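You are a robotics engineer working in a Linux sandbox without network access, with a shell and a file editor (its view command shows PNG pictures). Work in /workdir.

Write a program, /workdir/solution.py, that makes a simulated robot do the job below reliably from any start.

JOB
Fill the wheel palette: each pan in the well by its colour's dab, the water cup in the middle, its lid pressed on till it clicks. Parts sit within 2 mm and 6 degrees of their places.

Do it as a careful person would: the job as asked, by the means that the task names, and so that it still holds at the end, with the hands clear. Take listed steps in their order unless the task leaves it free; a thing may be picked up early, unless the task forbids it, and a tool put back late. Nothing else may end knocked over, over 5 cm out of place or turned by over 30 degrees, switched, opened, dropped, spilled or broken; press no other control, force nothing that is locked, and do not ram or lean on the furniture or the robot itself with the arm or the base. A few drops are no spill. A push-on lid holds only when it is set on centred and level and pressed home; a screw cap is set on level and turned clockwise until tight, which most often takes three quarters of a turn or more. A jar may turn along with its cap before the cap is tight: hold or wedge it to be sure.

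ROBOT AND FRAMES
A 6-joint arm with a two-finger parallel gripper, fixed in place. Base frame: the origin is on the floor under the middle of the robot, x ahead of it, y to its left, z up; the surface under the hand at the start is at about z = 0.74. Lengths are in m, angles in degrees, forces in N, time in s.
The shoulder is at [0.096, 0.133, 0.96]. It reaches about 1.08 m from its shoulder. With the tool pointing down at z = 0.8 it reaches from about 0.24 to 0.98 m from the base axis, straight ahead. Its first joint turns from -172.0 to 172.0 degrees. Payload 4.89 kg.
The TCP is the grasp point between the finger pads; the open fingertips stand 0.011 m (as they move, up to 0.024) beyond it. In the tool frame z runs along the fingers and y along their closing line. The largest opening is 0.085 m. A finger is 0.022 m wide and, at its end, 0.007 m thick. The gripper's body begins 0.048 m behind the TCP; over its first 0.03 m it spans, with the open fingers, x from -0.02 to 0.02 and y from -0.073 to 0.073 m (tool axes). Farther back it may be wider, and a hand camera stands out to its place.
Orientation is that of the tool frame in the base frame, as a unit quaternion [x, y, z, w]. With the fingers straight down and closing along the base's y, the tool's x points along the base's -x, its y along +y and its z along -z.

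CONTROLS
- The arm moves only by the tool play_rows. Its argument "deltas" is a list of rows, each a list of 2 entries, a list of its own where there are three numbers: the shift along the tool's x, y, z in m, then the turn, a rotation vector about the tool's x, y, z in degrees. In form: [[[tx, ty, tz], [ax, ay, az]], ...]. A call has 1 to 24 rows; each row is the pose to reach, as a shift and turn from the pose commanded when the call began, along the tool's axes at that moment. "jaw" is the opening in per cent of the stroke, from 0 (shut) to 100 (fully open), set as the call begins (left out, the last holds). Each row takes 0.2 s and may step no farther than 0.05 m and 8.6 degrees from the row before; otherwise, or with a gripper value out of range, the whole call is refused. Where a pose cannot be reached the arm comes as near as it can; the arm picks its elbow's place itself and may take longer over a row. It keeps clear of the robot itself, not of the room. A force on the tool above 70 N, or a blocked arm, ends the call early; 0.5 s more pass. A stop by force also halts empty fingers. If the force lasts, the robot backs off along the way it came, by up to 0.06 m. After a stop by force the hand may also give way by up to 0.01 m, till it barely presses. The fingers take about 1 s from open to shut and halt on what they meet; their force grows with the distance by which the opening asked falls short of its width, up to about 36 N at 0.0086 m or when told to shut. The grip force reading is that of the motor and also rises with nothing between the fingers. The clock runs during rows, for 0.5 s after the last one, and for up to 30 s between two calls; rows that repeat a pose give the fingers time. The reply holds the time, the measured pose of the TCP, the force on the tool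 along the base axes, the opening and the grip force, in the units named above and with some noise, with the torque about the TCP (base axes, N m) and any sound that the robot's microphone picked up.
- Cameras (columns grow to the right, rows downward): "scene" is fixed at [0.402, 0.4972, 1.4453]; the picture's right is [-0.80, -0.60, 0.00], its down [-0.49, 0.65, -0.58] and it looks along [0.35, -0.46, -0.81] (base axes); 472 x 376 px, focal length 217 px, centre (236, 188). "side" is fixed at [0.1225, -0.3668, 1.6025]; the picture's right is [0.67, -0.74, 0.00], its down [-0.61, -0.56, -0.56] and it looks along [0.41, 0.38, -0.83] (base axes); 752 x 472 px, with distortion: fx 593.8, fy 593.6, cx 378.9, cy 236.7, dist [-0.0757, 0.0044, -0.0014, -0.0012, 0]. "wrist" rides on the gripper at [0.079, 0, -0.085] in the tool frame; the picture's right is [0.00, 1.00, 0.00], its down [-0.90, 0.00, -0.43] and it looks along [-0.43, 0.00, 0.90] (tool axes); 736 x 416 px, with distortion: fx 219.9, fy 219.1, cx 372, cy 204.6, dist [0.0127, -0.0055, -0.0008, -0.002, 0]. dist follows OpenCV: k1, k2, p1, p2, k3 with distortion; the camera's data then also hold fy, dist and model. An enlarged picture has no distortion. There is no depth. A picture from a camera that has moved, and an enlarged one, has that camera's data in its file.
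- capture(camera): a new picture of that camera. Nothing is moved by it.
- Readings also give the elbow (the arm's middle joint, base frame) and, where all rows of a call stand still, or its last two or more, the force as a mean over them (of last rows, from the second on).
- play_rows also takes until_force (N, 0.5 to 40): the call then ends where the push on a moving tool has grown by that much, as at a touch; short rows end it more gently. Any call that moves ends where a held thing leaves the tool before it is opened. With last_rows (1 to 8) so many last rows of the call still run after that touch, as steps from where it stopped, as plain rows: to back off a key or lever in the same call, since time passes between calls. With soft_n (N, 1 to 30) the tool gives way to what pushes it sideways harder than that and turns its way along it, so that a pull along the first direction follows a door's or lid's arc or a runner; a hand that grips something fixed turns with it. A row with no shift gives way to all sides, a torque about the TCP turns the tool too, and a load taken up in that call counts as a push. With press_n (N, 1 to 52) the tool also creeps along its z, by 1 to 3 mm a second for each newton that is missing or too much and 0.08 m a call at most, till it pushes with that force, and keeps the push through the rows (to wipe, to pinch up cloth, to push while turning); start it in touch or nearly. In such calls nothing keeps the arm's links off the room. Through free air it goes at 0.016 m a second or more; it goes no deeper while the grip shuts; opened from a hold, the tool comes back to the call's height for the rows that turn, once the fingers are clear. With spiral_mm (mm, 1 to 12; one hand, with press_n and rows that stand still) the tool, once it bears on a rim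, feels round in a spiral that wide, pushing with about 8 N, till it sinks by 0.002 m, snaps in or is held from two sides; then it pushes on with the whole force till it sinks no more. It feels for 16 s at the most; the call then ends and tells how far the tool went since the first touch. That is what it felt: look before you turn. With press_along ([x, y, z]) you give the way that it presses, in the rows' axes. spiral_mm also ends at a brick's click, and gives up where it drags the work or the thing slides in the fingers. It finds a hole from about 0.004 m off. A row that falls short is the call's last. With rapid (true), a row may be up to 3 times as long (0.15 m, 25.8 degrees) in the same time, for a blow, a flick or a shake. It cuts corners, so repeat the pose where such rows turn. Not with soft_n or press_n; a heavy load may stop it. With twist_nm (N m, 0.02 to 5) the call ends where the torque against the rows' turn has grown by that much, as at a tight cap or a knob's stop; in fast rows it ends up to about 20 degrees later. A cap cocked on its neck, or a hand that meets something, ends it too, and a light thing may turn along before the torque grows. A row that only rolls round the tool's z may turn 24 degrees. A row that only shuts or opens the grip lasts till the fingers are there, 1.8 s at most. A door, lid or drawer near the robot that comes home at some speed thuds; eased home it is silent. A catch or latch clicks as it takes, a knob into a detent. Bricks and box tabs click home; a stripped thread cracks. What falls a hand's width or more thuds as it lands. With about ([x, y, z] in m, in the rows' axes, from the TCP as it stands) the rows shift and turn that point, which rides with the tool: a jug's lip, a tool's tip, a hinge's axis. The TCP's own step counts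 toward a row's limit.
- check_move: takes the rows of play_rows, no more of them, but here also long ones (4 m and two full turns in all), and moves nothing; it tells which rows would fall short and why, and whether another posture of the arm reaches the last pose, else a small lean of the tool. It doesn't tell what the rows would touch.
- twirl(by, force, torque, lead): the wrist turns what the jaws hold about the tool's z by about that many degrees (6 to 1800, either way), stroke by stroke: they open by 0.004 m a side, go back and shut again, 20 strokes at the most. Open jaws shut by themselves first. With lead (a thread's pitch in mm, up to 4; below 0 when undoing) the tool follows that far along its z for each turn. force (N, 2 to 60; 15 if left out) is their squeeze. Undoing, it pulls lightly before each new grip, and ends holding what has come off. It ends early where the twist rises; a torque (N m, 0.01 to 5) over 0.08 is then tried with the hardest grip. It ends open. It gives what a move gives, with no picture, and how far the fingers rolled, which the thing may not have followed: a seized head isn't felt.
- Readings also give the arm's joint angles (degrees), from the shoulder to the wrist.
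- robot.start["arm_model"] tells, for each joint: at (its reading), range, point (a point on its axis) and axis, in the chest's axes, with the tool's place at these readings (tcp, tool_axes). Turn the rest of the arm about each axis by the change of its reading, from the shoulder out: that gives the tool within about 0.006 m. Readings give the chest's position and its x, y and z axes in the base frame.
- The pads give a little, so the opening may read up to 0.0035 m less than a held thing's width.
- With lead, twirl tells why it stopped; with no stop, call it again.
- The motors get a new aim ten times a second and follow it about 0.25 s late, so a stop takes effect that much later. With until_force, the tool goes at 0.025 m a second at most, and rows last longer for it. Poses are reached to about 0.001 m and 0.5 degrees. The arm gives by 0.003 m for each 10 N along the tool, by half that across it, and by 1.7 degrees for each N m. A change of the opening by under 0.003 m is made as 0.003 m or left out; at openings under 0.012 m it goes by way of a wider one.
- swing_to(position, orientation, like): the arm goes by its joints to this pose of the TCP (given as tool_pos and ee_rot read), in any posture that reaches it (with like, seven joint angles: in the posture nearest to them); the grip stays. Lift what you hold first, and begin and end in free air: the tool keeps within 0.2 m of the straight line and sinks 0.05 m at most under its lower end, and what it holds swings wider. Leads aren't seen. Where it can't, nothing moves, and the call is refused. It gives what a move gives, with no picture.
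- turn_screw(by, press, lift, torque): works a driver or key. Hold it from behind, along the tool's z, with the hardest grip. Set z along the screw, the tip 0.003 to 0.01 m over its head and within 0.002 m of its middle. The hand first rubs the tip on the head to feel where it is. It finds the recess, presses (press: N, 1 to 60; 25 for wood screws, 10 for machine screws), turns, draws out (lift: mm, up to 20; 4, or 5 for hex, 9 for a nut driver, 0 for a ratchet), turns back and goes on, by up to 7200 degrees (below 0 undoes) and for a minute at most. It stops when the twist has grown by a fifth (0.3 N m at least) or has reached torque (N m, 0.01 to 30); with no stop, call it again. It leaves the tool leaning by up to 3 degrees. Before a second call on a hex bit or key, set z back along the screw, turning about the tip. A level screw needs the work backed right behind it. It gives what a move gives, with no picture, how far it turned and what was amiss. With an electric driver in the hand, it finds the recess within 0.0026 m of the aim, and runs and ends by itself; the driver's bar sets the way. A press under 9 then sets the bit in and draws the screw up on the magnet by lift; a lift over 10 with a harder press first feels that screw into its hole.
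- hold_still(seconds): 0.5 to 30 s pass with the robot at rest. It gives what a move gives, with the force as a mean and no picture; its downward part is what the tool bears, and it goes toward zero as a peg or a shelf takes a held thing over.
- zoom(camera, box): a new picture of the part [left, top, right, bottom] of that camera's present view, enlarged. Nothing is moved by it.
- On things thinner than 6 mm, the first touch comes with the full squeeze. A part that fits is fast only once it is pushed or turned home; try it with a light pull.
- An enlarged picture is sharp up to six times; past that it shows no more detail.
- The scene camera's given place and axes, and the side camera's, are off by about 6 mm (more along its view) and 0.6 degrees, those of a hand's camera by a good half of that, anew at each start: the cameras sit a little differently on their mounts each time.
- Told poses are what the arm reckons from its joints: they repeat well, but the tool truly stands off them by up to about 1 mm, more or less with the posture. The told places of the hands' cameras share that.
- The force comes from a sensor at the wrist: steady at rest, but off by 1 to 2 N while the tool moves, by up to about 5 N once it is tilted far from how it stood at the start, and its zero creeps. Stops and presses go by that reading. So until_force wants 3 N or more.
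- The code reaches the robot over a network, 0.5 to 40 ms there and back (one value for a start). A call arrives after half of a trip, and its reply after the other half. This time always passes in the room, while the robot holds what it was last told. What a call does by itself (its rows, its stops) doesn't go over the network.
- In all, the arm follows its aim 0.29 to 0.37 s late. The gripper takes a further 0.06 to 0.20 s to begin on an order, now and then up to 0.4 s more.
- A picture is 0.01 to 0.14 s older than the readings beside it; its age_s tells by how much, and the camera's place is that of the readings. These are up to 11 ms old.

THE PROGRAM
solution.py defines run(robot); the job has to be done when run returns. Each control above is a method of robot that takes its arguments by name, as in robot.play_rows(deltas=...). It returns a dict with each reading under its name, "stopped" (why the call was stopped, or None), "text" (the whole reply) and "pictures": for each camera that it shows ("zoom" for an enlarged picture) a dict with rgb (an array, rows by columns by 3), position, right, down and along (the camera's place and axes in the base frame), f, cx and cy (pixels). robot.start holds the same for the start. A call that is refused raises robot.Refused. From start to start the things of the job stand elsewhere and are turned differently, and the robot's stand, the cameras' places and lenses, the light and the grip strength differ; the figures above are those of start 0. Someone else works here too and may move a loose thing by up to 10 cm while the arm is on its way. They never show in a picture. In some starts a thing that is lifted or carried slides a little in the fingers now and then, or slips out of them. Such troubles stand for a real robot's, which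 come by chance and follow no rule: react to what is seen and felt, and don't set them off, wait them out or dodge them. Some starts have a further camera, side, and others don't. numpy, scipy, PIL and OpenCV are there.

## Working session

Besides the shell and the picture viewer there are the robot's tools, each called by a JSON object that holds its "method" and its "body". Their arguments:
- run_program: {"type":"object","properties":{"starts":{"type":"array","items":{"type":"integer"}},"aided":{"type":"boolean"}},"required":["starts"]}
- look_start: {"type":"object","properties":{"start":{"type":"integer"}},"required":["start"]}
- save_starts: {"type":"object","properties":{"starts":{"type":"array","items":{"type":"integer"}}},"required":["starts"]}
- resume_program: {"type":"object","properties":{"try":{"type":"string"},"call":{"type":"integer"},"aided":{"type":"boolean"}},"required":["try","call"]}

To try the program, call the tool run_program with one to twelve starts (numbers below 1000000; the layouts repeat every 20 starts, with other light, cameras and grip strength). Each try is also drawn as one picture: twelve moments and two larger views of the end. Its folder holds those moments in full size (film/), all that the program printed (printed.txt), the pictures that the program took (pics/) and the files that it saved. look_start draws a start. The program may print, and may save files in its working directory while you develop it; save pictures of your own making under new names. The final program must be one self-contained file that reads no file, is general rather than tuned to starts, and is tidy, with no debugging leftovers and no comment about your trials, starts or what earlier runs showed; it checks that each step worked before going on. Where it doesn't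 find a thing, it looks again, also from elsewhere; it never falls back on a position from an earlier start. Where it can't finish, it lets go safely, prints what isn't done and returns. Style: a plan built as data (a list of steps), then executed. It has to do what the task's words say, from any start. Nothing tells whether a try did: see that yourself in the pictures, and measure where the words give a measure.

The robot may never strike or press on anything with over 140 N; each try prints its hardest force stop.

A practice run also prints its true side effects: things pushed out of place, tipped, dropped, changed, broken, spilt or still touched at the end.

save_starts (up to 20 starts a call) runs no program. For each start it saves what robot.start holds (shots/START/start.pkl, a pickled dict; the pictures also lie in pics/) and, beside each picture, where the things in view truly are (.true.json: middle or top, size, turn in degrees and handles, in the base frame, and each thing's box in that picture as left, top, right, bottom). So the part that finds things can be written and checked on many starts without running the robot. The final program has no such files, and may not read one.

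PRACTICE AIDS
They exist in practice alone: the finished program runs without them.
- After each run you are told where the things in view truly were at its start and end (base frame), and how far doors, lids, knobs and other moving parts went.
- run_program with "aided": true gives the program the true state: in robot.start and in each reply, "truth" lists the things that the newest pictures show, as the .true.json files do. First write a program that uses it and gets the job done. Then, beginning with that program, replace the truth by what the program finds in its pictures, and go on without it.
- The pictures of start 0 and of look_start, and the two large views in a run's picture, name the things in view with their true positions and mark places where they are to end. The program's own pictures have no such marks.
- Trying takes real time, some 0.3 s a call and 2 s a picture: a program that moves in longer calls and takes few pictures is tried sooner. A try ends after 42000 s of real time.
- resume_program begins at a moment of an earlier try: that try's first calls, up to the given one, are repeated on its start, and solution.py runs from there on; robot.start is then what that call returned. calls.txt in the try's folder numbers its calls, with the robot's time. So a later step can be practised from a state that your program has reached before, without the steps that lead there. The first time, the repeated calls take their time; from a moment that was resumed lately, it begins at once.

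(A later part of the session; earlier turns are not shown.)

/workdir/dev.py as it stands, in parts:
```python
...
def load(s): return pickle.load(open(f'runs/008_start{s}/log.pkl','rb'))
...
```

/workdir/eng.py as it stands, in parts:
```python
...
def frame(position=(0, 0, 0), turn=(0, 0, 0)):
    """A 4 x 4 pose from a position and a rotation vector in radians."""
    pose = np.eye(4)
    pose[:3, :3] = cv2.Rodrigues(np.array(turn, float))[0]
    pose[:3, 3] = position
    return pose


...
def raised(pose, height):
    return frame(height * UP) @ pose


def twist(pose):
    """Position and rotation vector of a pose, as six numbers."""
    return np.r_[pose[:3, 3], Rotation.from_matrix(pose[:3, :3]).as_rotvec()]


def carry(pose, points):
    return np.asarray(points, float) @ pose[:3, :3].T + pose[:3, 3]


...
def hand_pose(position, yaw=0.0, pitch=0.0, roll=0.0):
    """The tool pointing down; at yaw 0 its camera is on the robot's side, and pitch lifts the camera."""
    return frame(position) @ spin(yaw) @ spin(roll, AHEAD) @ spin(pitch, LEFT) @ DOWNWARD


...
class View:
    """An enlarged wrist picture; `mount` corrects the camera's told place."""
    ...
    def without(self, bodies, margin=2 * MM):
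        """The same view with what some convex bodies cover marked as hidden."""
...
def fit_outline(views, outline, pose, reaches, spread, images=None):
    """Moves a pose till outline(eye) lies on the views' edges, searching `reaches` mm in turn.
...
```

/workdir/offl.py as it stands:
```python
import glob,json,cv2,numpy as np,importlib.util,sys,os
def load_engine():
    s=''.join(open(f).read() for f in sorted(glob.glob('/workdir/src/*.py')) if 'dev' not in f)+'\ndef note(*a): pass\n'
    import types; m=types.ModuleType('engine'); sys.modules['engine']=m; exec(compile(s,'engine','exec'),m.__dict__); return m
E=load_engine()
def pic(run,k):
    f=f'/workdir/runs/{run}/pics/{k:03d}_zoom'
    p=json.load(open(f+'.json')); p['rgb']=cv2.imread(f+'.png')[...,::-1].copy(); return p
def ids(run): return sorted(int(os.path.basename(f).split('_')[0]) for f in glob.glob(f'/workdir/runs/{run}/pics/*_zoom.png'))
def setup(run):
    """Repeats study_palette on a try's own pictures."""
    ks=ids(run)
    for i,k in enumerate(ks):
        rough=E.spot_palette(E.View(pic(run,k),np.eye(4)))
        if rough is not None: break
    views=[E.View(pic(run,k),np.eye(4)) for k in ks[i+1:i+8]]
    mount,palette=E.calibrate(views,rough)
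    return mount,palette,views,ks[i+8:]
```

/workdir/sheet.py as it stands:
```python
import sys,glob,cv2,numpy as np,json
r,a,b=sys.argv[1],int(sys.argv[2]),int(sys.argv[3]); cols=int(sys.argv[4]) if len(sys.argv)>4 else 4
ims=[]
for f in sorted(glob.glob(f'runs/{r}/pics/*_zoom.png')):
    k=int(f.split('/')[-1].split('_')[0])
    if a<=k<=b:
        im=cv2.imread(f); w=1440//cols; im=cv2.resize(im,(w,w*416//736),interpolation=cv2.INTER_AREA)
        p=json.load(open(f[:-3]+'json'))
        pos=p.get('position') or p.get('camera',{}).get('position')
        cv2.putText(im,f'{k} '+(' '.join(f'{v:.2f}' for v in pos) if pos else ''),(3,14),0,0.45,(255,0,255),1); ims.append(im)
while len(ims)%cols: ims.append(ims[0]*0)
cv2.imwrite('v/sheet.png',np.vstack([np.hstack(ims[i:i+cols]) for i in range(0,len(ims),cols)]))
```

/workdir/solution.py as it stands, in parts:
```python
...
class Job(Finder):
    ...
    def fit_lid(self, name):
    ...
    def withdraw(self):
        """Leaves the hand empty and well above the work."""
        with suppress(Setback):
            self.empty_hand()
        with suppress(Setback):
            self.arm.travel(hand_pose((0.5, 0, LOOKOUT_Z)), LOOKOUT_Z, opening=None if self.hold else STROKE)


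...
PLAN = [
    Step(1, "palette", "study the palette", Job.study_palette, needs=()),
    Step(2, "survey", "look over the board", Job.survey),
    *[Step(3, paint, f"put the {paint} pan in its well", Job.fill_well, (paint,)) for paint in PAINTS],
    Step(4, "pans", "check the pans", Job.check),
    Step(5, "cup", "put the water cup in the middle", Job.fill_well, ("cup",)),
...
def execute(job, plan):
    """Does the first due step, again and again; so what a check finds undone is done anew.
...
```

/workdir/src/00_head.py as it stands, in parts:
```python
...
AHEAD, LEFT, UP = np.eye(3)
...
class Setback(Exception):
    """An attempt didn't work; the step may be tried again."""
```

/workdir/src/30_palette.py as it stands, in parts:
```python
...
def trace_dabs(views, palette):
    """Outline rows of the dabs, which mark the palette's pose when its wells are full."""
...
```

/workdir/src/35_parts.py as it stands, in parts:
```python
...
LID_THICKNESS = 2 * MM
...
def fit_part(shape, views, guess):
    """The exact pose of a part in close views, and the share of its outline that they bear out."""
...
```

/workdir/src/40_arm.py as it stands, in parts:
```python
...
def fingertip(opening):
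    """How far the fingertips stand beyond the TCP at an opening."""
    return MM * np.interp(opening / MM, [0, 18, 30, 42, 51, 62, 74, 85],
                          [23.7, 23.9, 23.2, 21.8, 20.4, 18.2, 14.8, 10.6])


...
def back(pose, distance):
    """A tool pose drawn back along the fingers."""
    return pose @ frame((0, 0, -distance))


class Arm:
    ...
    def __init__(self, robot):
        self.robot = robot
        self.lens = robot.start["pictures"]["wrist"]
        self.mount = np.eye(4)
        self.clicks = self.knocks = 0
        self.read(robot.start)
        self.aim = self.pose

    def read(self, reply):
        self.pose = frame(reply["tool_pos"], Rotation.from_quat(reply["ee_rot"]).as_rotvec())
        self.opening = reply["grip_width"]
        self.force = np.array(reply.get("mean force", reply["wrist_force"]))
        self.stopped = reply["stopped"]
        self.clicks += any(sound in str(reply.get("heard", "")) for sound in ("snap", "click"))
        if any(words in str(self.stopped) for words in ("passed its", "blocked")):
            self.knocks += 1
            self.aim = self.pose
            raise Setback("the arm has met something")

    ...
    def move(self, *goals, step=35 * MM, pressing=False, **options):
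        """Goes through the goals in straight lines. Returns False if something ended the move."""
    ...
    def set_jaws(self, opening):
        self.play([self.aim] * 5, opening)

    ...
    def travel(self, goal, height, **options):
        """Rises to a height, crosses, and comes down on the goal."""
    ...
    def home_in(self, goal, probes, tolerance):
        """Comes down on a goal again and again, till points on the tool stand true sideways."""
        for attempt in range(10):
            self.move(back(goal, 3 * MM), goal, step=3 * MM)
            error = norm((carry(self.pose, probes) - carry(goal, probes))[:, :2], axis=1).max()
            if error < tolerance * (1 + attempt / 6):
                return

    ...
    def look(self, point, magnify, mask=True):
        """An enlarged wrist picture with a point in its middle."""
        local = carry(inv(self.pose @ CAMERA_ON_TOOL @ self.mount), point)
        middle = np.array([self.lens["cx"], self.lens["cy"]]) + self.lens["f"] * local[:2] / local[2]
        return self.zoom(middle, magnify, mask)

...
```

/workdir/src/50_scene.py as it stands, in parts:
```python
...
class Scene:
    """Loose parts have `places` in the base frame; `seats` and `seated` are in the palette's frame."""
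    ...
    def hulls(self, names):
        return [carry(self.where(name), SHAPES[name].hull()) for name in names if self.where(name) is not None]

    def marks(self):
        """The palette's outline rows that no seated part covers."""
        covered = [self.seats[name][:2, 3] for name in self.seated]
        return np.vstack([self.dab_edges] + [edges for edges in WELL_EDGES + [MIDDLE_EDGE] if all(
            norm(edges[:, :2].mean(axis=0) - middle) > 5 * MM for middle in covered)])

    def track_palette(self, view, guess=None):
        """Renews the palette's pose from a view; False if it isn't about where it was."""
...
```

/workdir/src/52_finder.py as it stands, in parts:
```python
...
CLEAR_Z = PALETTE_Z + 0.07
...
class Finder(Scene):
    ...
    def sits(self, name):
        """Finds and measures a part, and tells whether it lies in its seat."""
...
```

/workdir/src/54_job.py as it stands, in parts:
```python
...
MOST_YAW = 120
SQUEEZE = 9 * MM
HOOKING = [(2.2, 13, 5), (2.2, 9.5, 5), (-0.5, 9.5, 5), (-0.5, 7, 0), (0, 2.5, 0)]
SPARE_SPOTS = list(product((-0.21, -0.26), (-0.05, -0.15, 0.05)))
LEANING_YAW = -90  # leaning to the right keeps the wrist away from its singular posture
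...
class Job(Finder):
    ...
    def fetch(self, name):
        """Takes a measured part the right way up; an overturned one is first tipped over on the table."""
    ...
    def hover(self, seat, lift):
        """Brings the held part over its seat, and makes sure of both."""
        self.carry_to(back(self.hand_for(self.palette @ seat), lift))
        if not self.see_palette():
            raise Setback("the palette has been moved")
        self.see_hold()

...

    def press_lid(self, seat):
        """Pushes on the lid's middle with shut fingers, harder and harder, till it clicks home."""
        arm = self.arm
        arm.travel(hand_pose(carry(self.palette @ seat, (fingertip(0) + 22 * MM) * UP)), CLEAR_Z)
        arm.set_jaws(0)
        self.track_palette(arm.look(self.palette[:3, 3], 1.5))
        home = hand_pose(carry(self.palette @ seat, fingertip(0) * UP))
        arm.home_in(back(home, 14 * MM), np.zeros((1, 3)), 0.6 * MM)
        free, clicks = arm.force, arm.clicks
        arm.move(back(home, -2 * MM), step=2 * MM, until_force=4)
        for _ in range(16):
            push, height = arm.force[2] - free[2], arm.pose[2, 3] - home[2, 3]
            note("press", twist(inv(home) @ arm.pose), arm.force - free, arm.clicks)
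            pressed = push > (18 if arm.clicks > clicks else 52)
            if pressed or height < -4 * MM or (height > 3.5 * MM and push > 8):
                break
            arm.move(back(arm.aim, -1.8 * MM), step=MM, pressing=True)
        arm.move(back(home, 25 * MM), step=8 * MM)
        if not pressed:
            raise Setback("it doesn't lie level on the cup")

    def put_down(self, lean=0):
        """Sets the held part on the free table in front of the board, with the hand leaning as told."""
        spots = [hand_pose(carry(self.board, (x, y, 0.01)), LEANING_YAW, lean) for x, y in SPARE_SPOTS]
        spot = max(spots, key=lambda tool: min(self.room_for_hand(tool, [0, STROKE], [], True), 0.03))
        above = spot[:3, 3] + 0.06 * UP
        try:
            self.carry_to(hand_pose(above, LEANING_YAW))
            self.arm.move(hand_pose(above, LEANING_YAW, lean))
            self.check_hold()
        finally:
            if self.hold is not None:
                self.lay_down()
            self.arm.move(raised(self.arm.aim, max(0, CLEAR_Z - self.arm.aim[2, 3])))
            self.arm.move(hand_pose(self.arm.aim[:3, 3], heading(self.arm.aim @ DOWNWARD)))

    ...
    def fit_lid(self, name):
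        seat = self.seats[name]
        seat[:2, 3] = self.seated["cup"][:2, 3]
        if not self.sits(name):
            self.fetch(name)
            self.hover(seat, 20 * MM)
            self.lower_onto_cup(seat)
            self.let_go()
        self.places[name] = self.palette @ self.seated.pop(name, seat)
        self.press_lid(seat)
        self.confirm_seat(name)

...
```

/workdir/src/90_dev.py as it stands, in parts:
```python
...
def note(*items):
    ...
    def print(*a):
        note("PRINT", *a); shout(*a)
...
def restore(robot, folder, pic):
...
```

```bash
cd /workdir && cat > t31.py <<'E'
from offl import *
import sys
from numpy.linalg import inv
MM=1e-3
def tw(p): return (E.twist(p)*[1e3,1e3,1e3,57.3,57.3,57.3]).round(2)
def go(run,cup,groups):
    mount,palette,views,ks=setup(run)
    S=E.Scene(); S.palette=palette; S.dab_edges=E.trace_dabs(views,palette); S.board=E.frame(palette[:3,3]+(.005,0,-.012))
    for n,w in zip(E.PAINTS,E.WELLS): S.seats[n]=E.raised(w,.008); S.seated[n]=S.seats[n]
    S.seats['cup']=E.frame((0,0,.036)); S.seats['lid']=E.frame((0,0,.038)); S.seated['cup']=S.seats['cup']; S.seated['lid']=S.seats['lid']
    print(run,'palette',tw(palette))
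    V=lambda k:E.View(pic(run,k),mount)
    pose,share=E.fit_part(E.CUP,[V(k) for k in cup],palette@S.seats['cup']); print('cup',tw(pose),round(share,2))
    for g in groups:
        if len(g)==1:
            ok=S.track_palette(V(g[0])); print(g,'palette',tw(S.palette),ok)
        else:
            vs=[V(k) for k in g]
            pose,share=E.fit_part(E.LID,vs,S.palette@S.seats['lid']); print(g,'   lid  ',tw(pose),round(share,2))
            m=S.marks(); p2,sh=E.fit_outline([v.without(S.hulls(S.seated),MM) for v in vs],lambda e:m,S.palette,(4,2.5,1.5,1,.6),(4,4,1,.2,.2,3))
            print('                   same-view palette',tw(p2),round(sh,2),' lid in it',tw(inv(p2@S.seats['lid'])@pose)[:3])
go('033_start93',(369,371,373),[(391,),(409,),(420,422,424),(426,),(426,429,431),(433,435,437),(439,),(441,),(441,443,445),(447,449,451),(454,),(475,477,479),(481,),(483,),(483,485,487),(489,491,493),(496,),(516,518,520)])
go('033_start95',(375,377,379),[(397,),(418,),(429,431,433),(435,),(438,),(438,440,442),(444,446,448),(451,),(472,474,476),(478,),(480,),(480,483,485),(487,489,491),(494,),(513,515,517)])
E
python t31.py; python sheet.py 033_start93 409 437 3
```

```text
033_start93 palette [ 6.3902e+02 -2.2880e+01  7.6041e+02  0.0000e+00  0.0000e+00  6.0000e-02]
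cup [ 6.3820e+02 -2.2700e+01  7.9592e+02  2.4000e-01  2.8000e-01  6.0000e-02] 1.0
(391,) palette [ 6.3905e+02 -2.2820e+01  7.6057e+02  2.0000e-02 -4.0000e-02  5.0000e-02] True
(409,) palette [ 6.3911e+02 -2.3050e+01  7.6046e+02  3.0000e-02 -4.0000e-02  5.0000e-02] True
(420, 422, 424)    lid   [ 6.3981e+02 -2.2930e+01  7.9876e+02 -4.0000e-02  3.3000e-01  5.0000e-02] 0.96
                   same-view palette [ 6.3908e+02 -2.2890e+01  7.6044e+02 -3.0000e-02 -5.0000e-02  4.0000e-02] 0.96  lid in it [ 0.77 -0.07  0.32]
(426,) palette [ 6.3900e+02 -2.3090e+01  7.6023e+02  1.0000e-02 -4.0000e-02  7.0000e-02] True
(426, 429, 431)    lid   [ 6.4002e+02 -2.3130e+01  7.9871e+02  2.4000e-01  3.1000e-01  7.0000e-02] 0.97
                   same-view palette [ 6.3922e+02 -2.3090e+01  7.6047e+02  1.0000e-02 -5.0000e-02  5.0000e-02] 1.0  lid in it [ 0.83 -0.03  0.24]
(433, 435, 437)    lid   [ 6.3998e+02 -2.3070e+01  7.9873e+02  2.9000e-01  3.2000e-01  7.0000e-02] 0.97
                   same-view palette [ 6.3924e+02 -2.3080e+01  7.6041e+02  6.0000e-02 -5.0000e-02  9.0000e-02] 0.97  lid in it [0.78 0.05 0.32]
(439,) palette [ 6.3972e+02 -2.2910e+01  7.5974e+02  2.0000e-02 -3.0000e-02  4.0000e-02] True
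(441,) palette [ 6.3919e+02 -2.2790e+01  7.6037e+02  2.0000e-02 -5.0000e-02  5.0000e-02] True
(441, 443, 445)    lid   [ 6.4004e+02 -2.2900e+01  7.9865e+02  2.8000e-01  5.6000e-01  5.0000e-02] 0.95
                   same-view palette [ 6.3923e+02 -2.2870e+01  7.6036e+02  1.0000e-02 -7.0000e-02  6.0000e-02] 1.0  lid in it [ 0.85 -0.02  0.29]
(447, 449, 451)    lid   [ 6.3989e+02 -2.3010e+01  7.9872e+02  2.1000e-01  3.2000e-01  5.0000e-02] 0.98
                   same-view palette [ 6.3913e+02 -2.2960e+01  7.6046e+02  3.0000e-02 -5.0000e-02  5.0000e-02] 0.96  lid in it [ 0.79 -0.04  0.26]
(454,) palette [ 6.3926e+02 -2.2710e+01  7.6057e+02  3.0000e-02 -5.0000e-02  6.0000e-02] True
(475, 477, 479)    lid   [ 6.4131e+02 -2.3320e+01  7.9874e+02 -3.0000e-02  4.9000e-01  6.0000e-02] 0.98
                   same-view palette [ 6.4065e+02 -2.3290e+01  7.6038e+02 -1.0000e-02 -3.0000e-02  7.0000e-02] 0.95  lid in it [ 0.67 -0.04  0.35]
(481,) palette [ 6.4081e+02 -2.3490e+01  7.6001e+02  3.0000e-02 -3.0000e-02  6.0000e-02] True
(483,) palette [ 6.4070e+02 -2.3160e+01  7.6029e+02  2.0000e-02 -5.0000e-02  6.0000e-02] True
(483, 485, 487)    lid   [ 6.4138e+02 -2.3200e+01  7.9866e+02  2.7000e-01  3.4000e-01  6.0000e-02] 0.97
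                   same-view palette [ 6.4061e+02 -2.3180e+01  7.6052e+02  4.0000e-02 -2.0000e-02  6.0000e-02] 1.0  lid in it [0.78 0.   0.14]
(489, 491, 493)    lid   [ 6.4127e+02 -2.3270e+01  7.9879e+02 -1.1000e-01  2.4000e-01  6.0000e-02] 0.97
                   same-view palette [ 6.4057e+02 -2.3210e+01  7.6053e+02 -6.0000e-02 -5.0000e-02  6.0000e-02] 0.95  lid in it [ 0.73 -0.1   0.27]
(496,) palette [ 6.4060e+02 -2.3300e+01  7.6053e+02  3.0000e-02 -6.0000e-02  8.0000e-02] True
(516, 518, 520)    lid   [ 6.4280e+02 -2.3940e+01  7.9881e+02 -9.0000e-02  4.1000e-01  8.0000e-02] 0.98
                   same-view palette [ 6.4213e+02 -2.3820e+01  7.6046e+02 -4.0000e-02 -5.0000e-02  6.0000e-02] 0.95  lid in it [ 0.71 -0.15  0.35]
033_start95 palette [ 6.3880e+02 -2.3170e+01  7.6114e+02  0.0000e+00  0.0000e+00  4.0000e-02]
cup [ 6.3839e+02 -2.3470e+01  7.9647e+02 -1.2000e-01  9.0000e-02  4.0000e-02] 0.99
(397,) palette [ 6.3891e+02 -2.3350e+01  7.6128e+02  1.0000e-02 -3.0000e-02  5.0000e-02] True
(418,) palette [ 6.3881e+02 -2.3310e+01  7.6135e+02  1.0000e-02 -3.0000e-02  6.0000e-02] True
(429, 431, 433)    lid   [ 6.3977e+02 -2.3450e+01  7.9968e+02  9.0000e-02  3.6000e-01  6.0000e-02] 0.96
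                   same-view palette [ 6.3913e+02 -2.3180e+01  7.6129e+02  2.0000e-02 -2.0000e-02  5.0000e-02] 0.99  lid in it [ 0.65 -0.26  0.38]
(435,) palette [ 6.3934e+02 -2.3280e+01  7.6103e+02  1.0000e-02 -2.0000e-02  4.0000e-02] True
(438,) palette [ 6.3896e+02 -2.3490e+01  7.6116e+02  3.0000e-02 -2.0000e-02  5.0000e-02] True
(438, 440, 442)    lid   [ 6.3970e+02 -2.3570e+01  7.9961e+02  1.4000e-01  4.1000e-01  5.0000e-02] 0.97
                   same-view palette [ 6.3900e+02 -2.3280e+01  7.6122e+02  1.0000e-02 -2.0000e-02  5.0000e-02] 1.0  lid in it [ 0.71 -0.28  0.39]
(444, 446, 448)    lid   [ 6.3966e+02 -2.3400e+01  7.9962e+02  2.7000e-01  2.0000e-01  5.0000e-02] 0.97
                   same-view palette [ 6.3899e+02 -2.3170e+01  7.6132e+02  8.0000e-02  1.0000e-02  6.0000e-02] 0.99  lid in it [ 0.66 -0.18  0.31]
(451,) palette [ 6.3910e+02 -2.3110e+01  7.6098e+02  2.0000e-02 -2.0000e-02  5.0000e-02] True
(472, 474, 476)    lid   [ 6.410e+02 -2.385e+01  7.996e+02  4.000e-02  2.800e-01  5.000e-02] 0.97
                   same-view palette [ 6.4036e+02 -2.3540e+01  7.6124e+02  0.0000e+00 -1.0000e-02  6.0000e-02] 0.99  lid in it [ 0.65 -0.31  0.36]
(478,) palette [ 6.4080e+02 -2.3660e+01  7.6095e+02  2.0000e-02 -2.0000e-02  5.0000e-02] True
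(480,) palette [ 6.4045e+02 -2.3460e+01  7.6110e+02  2.0000e-02 -2.0000e-02  5.0000e-02] True
(480, 483, 485)    lid   [ 6.4114e+02 -2.3880e+01  7.9966e+02 -3.0000e-02  7.0000e-02  5.0000e-02] 0.97
                   same-view palette [ 6.4046e+02 -2.3600e+01  7.6131e+02  1.0000e-02 -2.0000e-02  6.0000e-02] 1.0  lid in it [ 0.7  -0.27  0.35]
(487, 489, 491)    lid   [ 6.4095e+02 -2.3880e+01  7.9958e+02  1.3000e-01 -1.4000e-01  5.0000e-02] 0.97
                   same-view palette [ 6.4031e+02 -2.3570e+01  7.6132e+02  2.0000e-02 -2.0000e-02  6.0000e-02] 0.98  lid in it [ 0.65 -0.29  0.26]
(494,) palette [ 6.4068e+02 -2.3650e+01  7.6148e+02  1.0000e-02 -3.0000e-02  6.0000e-02] True
(513, 515, 517)    lid   [ 6.4224e+02 -2.4290e+01  7.9949e+02  2.3000e-01  4.6000e-01  6.0000e-02] 0.96
                   same-view palette [ 6.416e+02 -2.402e+01  7.611e+02  7.000e-02  1.000e-02  8.000e-02] 0.98  lid in it [ 0.63 -0.23  0.39]
```

View /workdir/v/sheet.png

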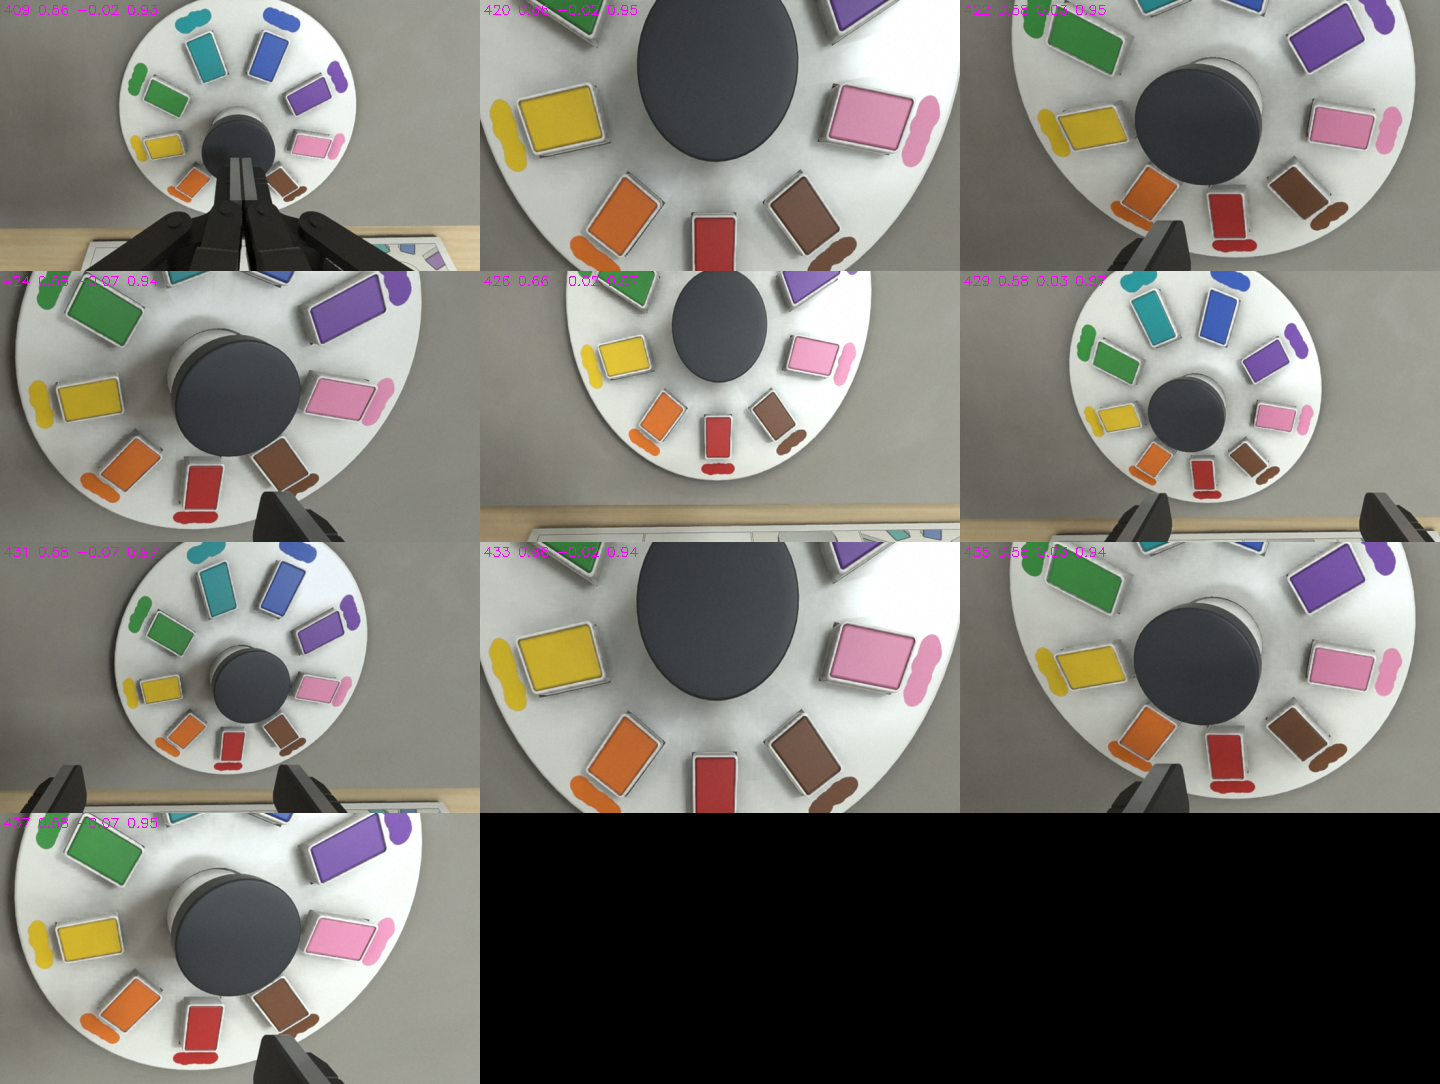

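```bash
cd /workdir && mkdir -p old/src_b && cp src/*.py old/src_b/ && python - <<'E'
import re
p='src/54_job.py'; s=open(p).read()
old=s[s.index("    def press_lid(self, seat):"):s.index("    def put_down(self, lean=0):")]
new='''    def press_lid(self, seat):
        """Pushes on the lid's middle with shut fingers, harder and harder, till it has clicked home.

        The hand gives way sideways, so that the push stays straight and doesn't drag the palette.
        """
        arm = self.arm
        arm.travel(hand_pose(carry(self.palette @ seat, (fingertip(0) + 22 * MM) * UP)), CLEAR_Z)
        arm.set_jaws(0)
        self.track_palette(arm.look(self.palette[:3, 3], 1.5))
        home = hand_pose(carry(self.palette @ seat, fingertip(0) * UP))
        arm.home_in(back(home, 14 * MM), np.zeros((1, 3)), 0.6 * MM)
        free = arm.force
        arm.move(back(home, -2 * MM), step=2 * MM, until_force=4)
        for _ in range(16):
            (*sideways, push), height = arm.force - free, arm.pose[2, 3] - home[2, 3]
            note("press", twist(inv(home) @ arm.pose), arm.force - free, arm.clicked)
            pressed = push > (18 if arm.clicked else 52)
            if pressed or height < -4 * MM or (height > 3.5 * MM and push > 8):
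                break
            arm.move(frame((*np.clip(sideways, -4, 4) * GIVE, -1.8 * MM)) @ arm.aim, step=MM, pressing=True)
        arm.move(raised(arm.aim, 25 * MM + home[2, 3] - arm.aim[2, 3]), step=8 * MM)
        self.track_palette(arm.look(self.palette[:3, 3], 1.5))
        if not pressed:
            raise Setback("it doesn't lie level on the cup")

'''
s=s.replace(old,new)
s=s.replace('''        seat = self.seats[name]
        seat[:2, 3] = self.seated["cup"][:2, 3]
        if not self.sits(name):
            self.fetch(name)
            self.hover(seat, 20 * MM)
''','''        seat = raised(self.seated["cup"], LID_THICKNESS)
        if not self.sits(name):
            self.fetch(name)
            self.hover(seat, 20 * MM)
            self.arm.clicked = False
''')
s=s.replace("SQUEEZE = 9 * MM\n","SQUEEZE = 9 * MM\nGIVE = 0.2 * MM  # for each newton that pushes the hand sideways\n")
open(p,'w').write(s)
p='src/40_arm.py'; s=open(p).read()
s=s.replace("self.clicks = self.knocks = 0","self.clicked, self.knocks = False, 0").replace("self.clicks += any(","self.clicked |= any(")
open(p,'w').write(s)
E
grep -n "clicks" src/*.py; ls exp; grep -n "STEP press the lid" -B3 -A30 runs/034_start93/notes.txt | cut -c1-170 | head -48; grep -n "STEP press the lid" -B3 runs/034_start95/notes.txt | cut -c1-170
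python - <<'E'
import glob,re,numpy as np
rows={'pan':[],'cup':[],'lid':[]}
for f in glob.glob('/workdir/runs/0[23]*/notes.txt'):
    for l in open(f):
        m=re.match(r'seat (\w+) \[(.*)\] ([\d.]+)',l)
        if m:
            v=np.array(m[2].split(),float); k=m[1] if m[1] in rows else 'pan'
            if np.hypot(*v[:2])<3 and abs(v[2])<3: rows[k].append((np.hypot(*v[:2]),v[2],float(m[3])))
for k,r in rows.items():
    r=np.array(r); print(k,len(r),'apart',np.percentile(r[:,0],[50,95,99,100]).round(2),'proud',np.percentile(r[:,1],[0,1,50,99,100]).round(2),'tilt',np.percentile(r[:,2],[95,99,100]).round(1))
E
```

```text
flip.py
lid1.py
lid2.py
lid3.py
peek.py
slips.py
why.py
wiggle.py
299-  pic 123  #356
300-measure cup 3 [638.72 -23.04 796.55 0.03 0.49 0.00] 1.000 dz 35.100 0.495  #356
301-seat cup [-0.31 0.01 -0.90 -0.02 -0.00 -0.01] 0.000  #356
302:STEP press the lid on the cup  #356
303-  pic 124  #358
304-  pic 125  #360
305-  pic 126  #362
306-measure lid 3 [690.20 -341.21 759.63 15.23 0.37 0.00] 0.859 dz -1.822 15.233  #362
307-mouth 0.960 0.030  #362
308-mouth 0.800 0.030  #362
309-mouth 0.940 0.040  #362
310-seat lid [51.41 -318.20 -39.73 15.21 0.36 -0.01] 15.233  #362
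311-  pic 127  #363
312-grip lid 17.162 -74.524 0.050 0.007 pitch 14.795 lean 0.000  #364
313-  pic 128  #366
314-confirm [-0.39 0.36 -0.00 0.00 -0.00 0.00] 0.950  #366
315-held 0.051 [0.39 -0.21 0.46 0.05 -0.12 -0.24]  #369
316-  pic 129 TRUE [0.69, -0.341, 0.752] 15 est [0.69, -0.3392, 0.754]  #370
317-sight [0.10 -0.23 -0.10 -0.13 -0.25 -0.00] 0.900 -0.755  #370
318-  pic 130 TRUE [0.639, -0.024, 0.811] 0 est [0.6376, -0.023, 0.812]  #373
319-track [-0.15 -0.09 -0.23 0.00 0.01 -0.01] 1.000  #373
320-  pic 131 TRUE [0.639, -0.024, 0.811] 0 est [0.6376, -0.023, 0.812]  #374
321-sight [0.37 -0.90 -0.20 0.09 -0.41 -0.00] 0.983 -0.755  #374
322-drop 0.046 centre z 0.812  #374
323-in hand [0.40 -0.77 0.00 0.00 0.00 0.00]  #374
324-hook [-0.54 0.43 -2.66 0.36 -0.04 -0.06] [-0.08 -0.30 0.18]  #382
325-  pic 132  #387
326-track [0.29 0.02 -0.20 0.00 0.01 0.00] 1.000  #387
327-  STOP stopped in row 9: the force on the tool changed by None t 500.500 [0.6388, -0.0229, 0.8232] [-0.2, -0.8, 0.7] 0.000  #389
328-press [0.08 0.21 -0.48 0.34 0.00 0.11] [-0.07 -0.93 0.54] 0  #389
329-press [-0.12 0.11 -0.18 0.34 0.00 0.11] [-0.33 -0.59 4.44] 0  #390
330-press [-0.32 0.01 -0.08 0.34 0.00 0.11] [-0.85 -0.47 6.77] 0  #391
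331-press [-0.42 -0.09 0.12 0.34 -0.11 0.11] [-1.89 -0.31 11.37] 0  #392
332-press [-0.42 0.01 0.32 0.46 -0.23 0.11] [-1.58 -0.77 15.73] 0  #393
303-  pic 124  #320
304-measure cup 3 [638.85 -23.40 796.52 -0.01 0.07 0.00] 0.989 dz 35.318 0.071  #320
305-seat cup [0.10 -0.06 -0.68 -0.01 0.01 -0.05] 0.000  #320
306:STEP press the lid on the cup  #320
pan 561 apart [0.38 0.69 0.81 1.1 ] proud [-1.63 -1.27 -0.06  0.91  1.07] tilt [1.7 2.3 4.2]
cup 18 apart [0.61 0.8  0.84 0.85] proud [-1.31 -1.31 -0.66 -0.42 -0.41] tilt [0.9 1.  1.1]
lid 26 apart [1.09 1.38 1.53 1.58] proud [-0.18 -0.16  0.36  0.56  0.57] tilt [1.  1.1 1.1]
```

```bash
cd /workdir && sed -n 356,359p runs/034_start93/calls.txt && sed -n 320,323p runs/034_start95/calls.txt && cat > exp/lid4.py <<'E'


def experiment(robot):
    job = restore(robot, FOLDER, PIC)
    job.done |= {"pans"}
    job.places.setdefault("lid", LIDPLACE(job))
    execute(job, PLAN)
    for k in range(3):
        job.arm.clicked = False
        before = job.palette.copy()
        try:
            job.fit_lid("lid")
        except Setback as e:
            print("setback", e)
        print("palette moved mm", ((job.palette - before)[:3, 3] / MM).round(2))
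    job.withdraw()
    print(sorted(job.done))


def LIDPLACE(job):
    import pickle
    return pickle.load(open(f"/workdir/runs/{FOLDER}/log.pkl", "rb"))["pics"][PIC - 1]["state"]["places"]["lid"]
E
(cat src/*.py exp/lid4.py; echo 'FOLDER, PIC = "034_start93", 124') > solution.py
```

```text
356 452.6 s zoom
357 455.5 s play_rows
358 455.5 s zoom
359 457.1 s play_rows
320 387.9 s zoom
321 390.6 s play_rows
322 390.6 s zoom
323 392.3 s play_rows
```

{"method": "resume_program", "body": {"try": "034_start93", "call": 357, "aided": true}}

```text
start 93: the program ran to its end; ended at 659 s after 153 calls; force stops 0; side effects: none; picture: runs/035_start93/film.png
truly, at the start (base frame, m): red watercolour pan middle [0.531, 0.138, 0.754], turned 137.0 degrees; orange watercolour pan middle [0.584, -0.303, 0.754], turned 132.0 degrees; yellow watercolour pan middle [0.727, 0.261, 0.754], turned -119.0 degrees; green watercolour pan middle [0.591, -0.152, 0.754], turned -169.0 degrees; teal watercolour pan middle [0.677, 0.176, 0.754], turned 78.0 degrees; blue watercolour pan middle [0.614, 0.247, 0.754], turned 80.0 degrees; purple watercolour pan middle [0.57, -0.217, 0.754], turned 98.0 degrees; pink watercolour pan middle [0.53, 0.271, 0.754], turned -121.0 degrees; brown watercolour pan middle [0.644, 0.121, 0.754], turned -1.0 degrees; water cup middle [0.704, -0.202, 0.768], turned 14.0 degrees; cup lid middle [0.69, -0.341, 0.752], turned 121.0 degrees; wheel palette middle [0.639, -0.024, 0.754], turned -90.0 degrees; palette project board middle [0.644, -0.024, 0.744], turned -90.0 degrees; palette leaflet middle [0.884, 0.009, 0.873], turned -89.0 degrees
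truly, at the end (base frame, m): red watercolour pan middle [0.702, -0.024, 0.762], turned -180.0 degrees; orange watercolour pan middle [0.688, -0.064, 0.762], turned 140.0 degrees; yellow watercolour pan middle [0.651, -0.085, 0.762], turned 100.0 degrees; green watercolour pan middle [0.61, -0.078, 0.762], turned -120.0 degrees; teal watercolour pan middle [0.582, -0.045, 0.762], turned 20.0 degrees; blue watercolour pan middle [0.582, -0.003, 0.762], turned -20.0 degrees; purple watercolour pan middle [0.609, 0.03, 0.762], turned 120.0 degrees; pink watercolour pan middle [0.651, 0.037, 0.762], turned -100.0 degrees; brown watercolour pan middle [0.688, 0.016, 0.762], turned 40.0 degrees; water cup middle [0.64, -0.024, 0.776], turned 15.0 degrees; cup lid middle [0.64, -0.024, 0.792], turned -168.0 degrees; wheel palette middle [0.64, -0.024, 0.754], turned -90.0 degrees; palette project board middle [0.644, -0.024, 0.744], turned -90.0 degrees; palette leaflet middle [0.884, 0.009, 0.873], turned -89.0 degrees
palette moved mm [ 0.75 -0.12  0.05]
palette moved mm [ 0.41 -0.02 -0.18]
palette moved mm [-0.08 -0.04 -0.1 ]
['all', 'blue', 'brown', 'cup', 'green', 'lid', 'orange', 'palette', 'pans', 'pink', 'purple', 'red', 'survey', 'teal', 'yellow']
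```

```bash
cd /workdir && grep "^press\|^seat lid\|^track\|PRINT" runs/035_start93/notes.txt | cut -c1-110 | head -60
```

```text
seat lid [51.48 -318.20 -39.79 15.15 0.28 -0.01] 15.170  #6
track [0.02 0.16 -0.35 0.01 0.01 -0.01] 1.000  #17
track [0.29 -0.20 -0.05 -0.00 0.00 0.00] 1.000  #31
press [-0.05 0.18 -0.55 -0.23 0.00 0.00] [0.27 0.23 0.56] False  #33
press [-0.25 0.18 -0.35 -0.23 -0.00 -0.11] [-0.25 0.42 4.48] False  #34
press [-0.55 0.08 -0.15 -0.23 -0.00 -0.11] [-0.63 0.63 6.87] False  #35
press [-0.45 0.18 0.15 -0.34 -0.23 0.00] [0.01 0.19 11.21] False  #36
press [-0.75 0.28 0.35 -0.34 -0.23 0.00] [-0.65 0.13 15.73] False  #37
press [-0.45 0.18 1.15 -0.34 -0.23 -0.11] [-0.75 1.63 16.21] True  #38
press [-0.75 0.28 1.35 -0.23 -0.23 0.00] [-1.86 0.62 20.67] True  #39
track [-0.28 -0.10 -0.22 -0.02 0.01 -0.02] 1.000  #41
seat lid [0.95 -0.14 0.48 -0.01 -0.03 0.01] 0.000  #47
track [-0.10 0.05 0.30 -0.01 -0.01 0.03] 1.000  #53
seat lid [1.06 -0.16 0.25 0.20 0.95 0.00] 0.996  #53
seat lid [0.88 -0.17 0.52 0.00 -0.02 -0.02] 0.000  #59
track [0.21 0.08 -0.12 0.01 0.01 0.00] 1.000  #62
press [0.21 -0.06 0.71 0.00 -0.00 0.00] [0.34 -0.35 0.70] False  #64
press [0.11 -0.06 0.91 0.00 -0.00 0.00] [-0.03 0.21 4.72] False  #65
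press [0.01 -0.06 1.01 0.00 -0.00 0.00] [-0.62 0.44 7.22] False  #66
press [-0.29 -0.06 1.21 0.00 -0.11 0.00] [-1.75 0.82 11.95] False  #67
press [-0.29 0.24 1.41 0.11 -0.23 0.00] [-1.50 0.19 16.31] False  #68
press [-0.19 0.04 1.51 0.11 -0.34 -0.11] [-0.44 1.53 18.38] False  #69
press [-0.39 0.14 1.61 0.23 -0.23 0.00] [-2.53 0.44 23.22] False  #70
press [-0.09 0.14 1.71 0.11 -0.46 -0.11] [-0.75 1.25 27.29] False  #71
press [-0.29 0.24 1.71 0.23 -0.34 0.00] [-1.92 -0.09 29.69] False  #72
press [-0.29 0.04 1.81 0.23 -0.46 -0.11] [-1.80 1.43 34.21] False  #73
press [-0.29 0.34 1.91 0.34 -0.46 0.00] [-2.04 -0.67 38.63] False  #74
press [-0.19 0.14 1.91 0.23 -0.69 -0.11] [-1.41 1.11 43.04] False  #75
press [-0.29 0.14 1.91 0.23 -0.69 0.00] [-1.83 1.30 45.40] False  #76
press [-0.09 0.04 1.71 0.34 -0.80 0.00] [-0.74 0.49 49.57] False  #77
press [-0.09 0.04 1.71 0.46 -0.80 0.00] [-1.38 0.60 54.15] False  #78
track [0.53 -0.20 0.17 -0.01 0.01 -0.01] 1.000  #80
seat lid [-0.07 0.21 0.42 -0.00 -0.04 -0.01] 0.000  #86
PRINT palette moved mm [0.75 -0.12 0.05]  #86
seat lid [0.16 0.40 0.18 -0.00 -0.04 -0.01] 0.000  #92
track [-0.14 -0.05 -0.11 -0.01 -0.00 -0.00] 1.000  #95
press [-0.19 0.27 0.96 0.23 0.00 0.00] [-0.33 0.07 2.40] False  #97
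press [-0.29 0.17 1.16 -0.34 -0.11 0.00] [-0.94 0.21 6.83] False  #98
press [-0.39 0.27 1.26 -0.34 -0.11 0.00] [-0.37 -0.37 9.50] False  #99
press [-0.49 0.37 1.46 -0.34 -0.11 0.00] [-0.69 -0.48 13.82] False  #100
press [-0.39 -0.03 1.36 -0.46 -0.23 -0.11] [-0.48 1.18 18.44] False  #101
press [-0.79 -0.03 1.46 -0.34 -0.23 -0.11] [-1.90 -0.07 20.92] False  #102
press [-0.59 -0.23 1.56 -0.46 -0.34 -0.11] [-0.41 0.53 25.17] False  #103
press [-0.89 -0.13 1.66 -0.34 -0.34 0.00] [-2.39 -0.93 29.92] False  #104
press [-0.89 -0.33 1.66 -0.46 -0.34 -0.11] [-1.93 0.70 32.22] False  #105
press [-0.69 -0.23 1.66 0.00 -0.46 -0.11] [-0.68 0.30 36.27] False  #106
press [-0.79 -0.23 1.76 0.00 -0.46 -0.11] [-1.59 0.48 40.92] False  #107
press [-0.89 -0.23 1.86 0.00 -0.46 -0.11] [-2.70 0.73 45.65] False  #108
press [-0.79 -0.13 1.86 0.11 -0.57 -0.11] [-1.26 -0.27 47.50] False  #109
press [-0.79 -0.13 1.86 0.11 -0.69 -0.11] [-1.90 -0.10 52.05] False  #110
track [0.55 0.02 -0.07 0.02 -0.00 0.02] 1.000  #112
seat lid [-0.53 0.51 0.53 -0.01 -0.03 -0.03] 0.000  #118
PRINT palette moved mm [0.41 -0.02 -0.18]  #118
seat lid [-0.54 0.48 0.59 -0.01 -0.03 -0.03] 0.000  #124
track [-0.29 -0.14 -0.08 0.01 0.00 0.00] 1.000  #127
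press [0.37 0.12 0.52 0.11 -0.11 0.00] [0.19 0.30 0.30] False  #129
press [0.27 0.12 0.72 0.11 -0.11 0.00] [-0.31 0.30 4.60] False  #130
press [-0.03 0.02 0.82 0.11 -0.11 0.00] [-0.74 0.53 6.99] False  #131
press [0.07 0.22 1.02 0.23 -0.34 0.00] [-0.15 -0.11 11.24] False  #132
press [0.07 0.02 1.22 0.23 -0.34 0.00] [-0.86 0.02 15.80] False  #133
```

```bash
cd /workdir && sed -i 's/        for _ in range(16):\n            (\*sideways/X/' src/54_job.py && python - <<'E'
p='src/54_job.py'; s=open(p).read()
s=s.replace("        for _ in range(16):\n            (*sideways","        for _ in range(20):\n            (*sideways")
open(p,'w').write(s)
E
python build.py && cp solution.py old/final_c.py && diff old/final_b.py solution.py
```

```text
1485 lines; longest 119
682c682
<         self.clicks = self.knocks = 0
---
>         self.clicked, self.knocks = False, 0
691c691
<         self.clicks += any(sound in str(reply.get("heard", "")) for sound in ("snap", "click"))
---
>         self.clicked |= any(sound in str(reply.get("heard", "")) for sound in ("snap", "click"))
1071a1072
> GIVE = 0.2 * MM  # for each newton that pushes the hand sideways
1330c1331,1334
<         """Pushes on the lid's middle with shut fingers, harder and harder, till it clicks home."""
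---
>         """Pushes on the lid's middle with shut fingers, harder and harder, till it has clicked home.
> 
>         The hand gives way sideways, so that the push stays straight and doesn't drag the palette.
>         """
1337c1341
<         free, clicks = arm.force, arm.clicks
---
>         free = arm.force
1339,1341c1343,1345
<         for _ in range(16):
<             push, height = arm.force[2] - free[2], arm.pose[2, 3] - home[2, 3]
<             pressed = push > (18 if arm.clicks > clicks else 52)
---
>         for _ in range(20):
>             (*sideways, push), height = arm.force - free, arm.pose[2, 3] - home[2, 3]
>             pressed = push > (18 if arm.clicked else 52)
1344,1345c1348,1350
<             arm.move(back(arm.aim, -1.8 * MM), step=MM, pressing=True)
<         arm.move(back(home, 25 * MM), step=8 * MM)
---
>             arm.move(frame((*np.clip(sideways, -4, 4) * GIVE, -1.8 * MM)) @ arm.aim, step=MM, pressing=True)
>         arm.move(raised(arm.aim, 25 * MM + home[2, 3] - arm.aim[2, 3]), step=8 * MM)
>         self.track_palette(arm.look(self.palette[:3, 3], 1.5))
1405,1406c1410
<         seat = self.seats[name]
<         seat[:2, 3] = self.seated["cup"][:2, 3]
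---
>         seat = raised(self.seated["cup"], LID_THICKNESS)
1409a1414
>             self.arm.clicked = False
```

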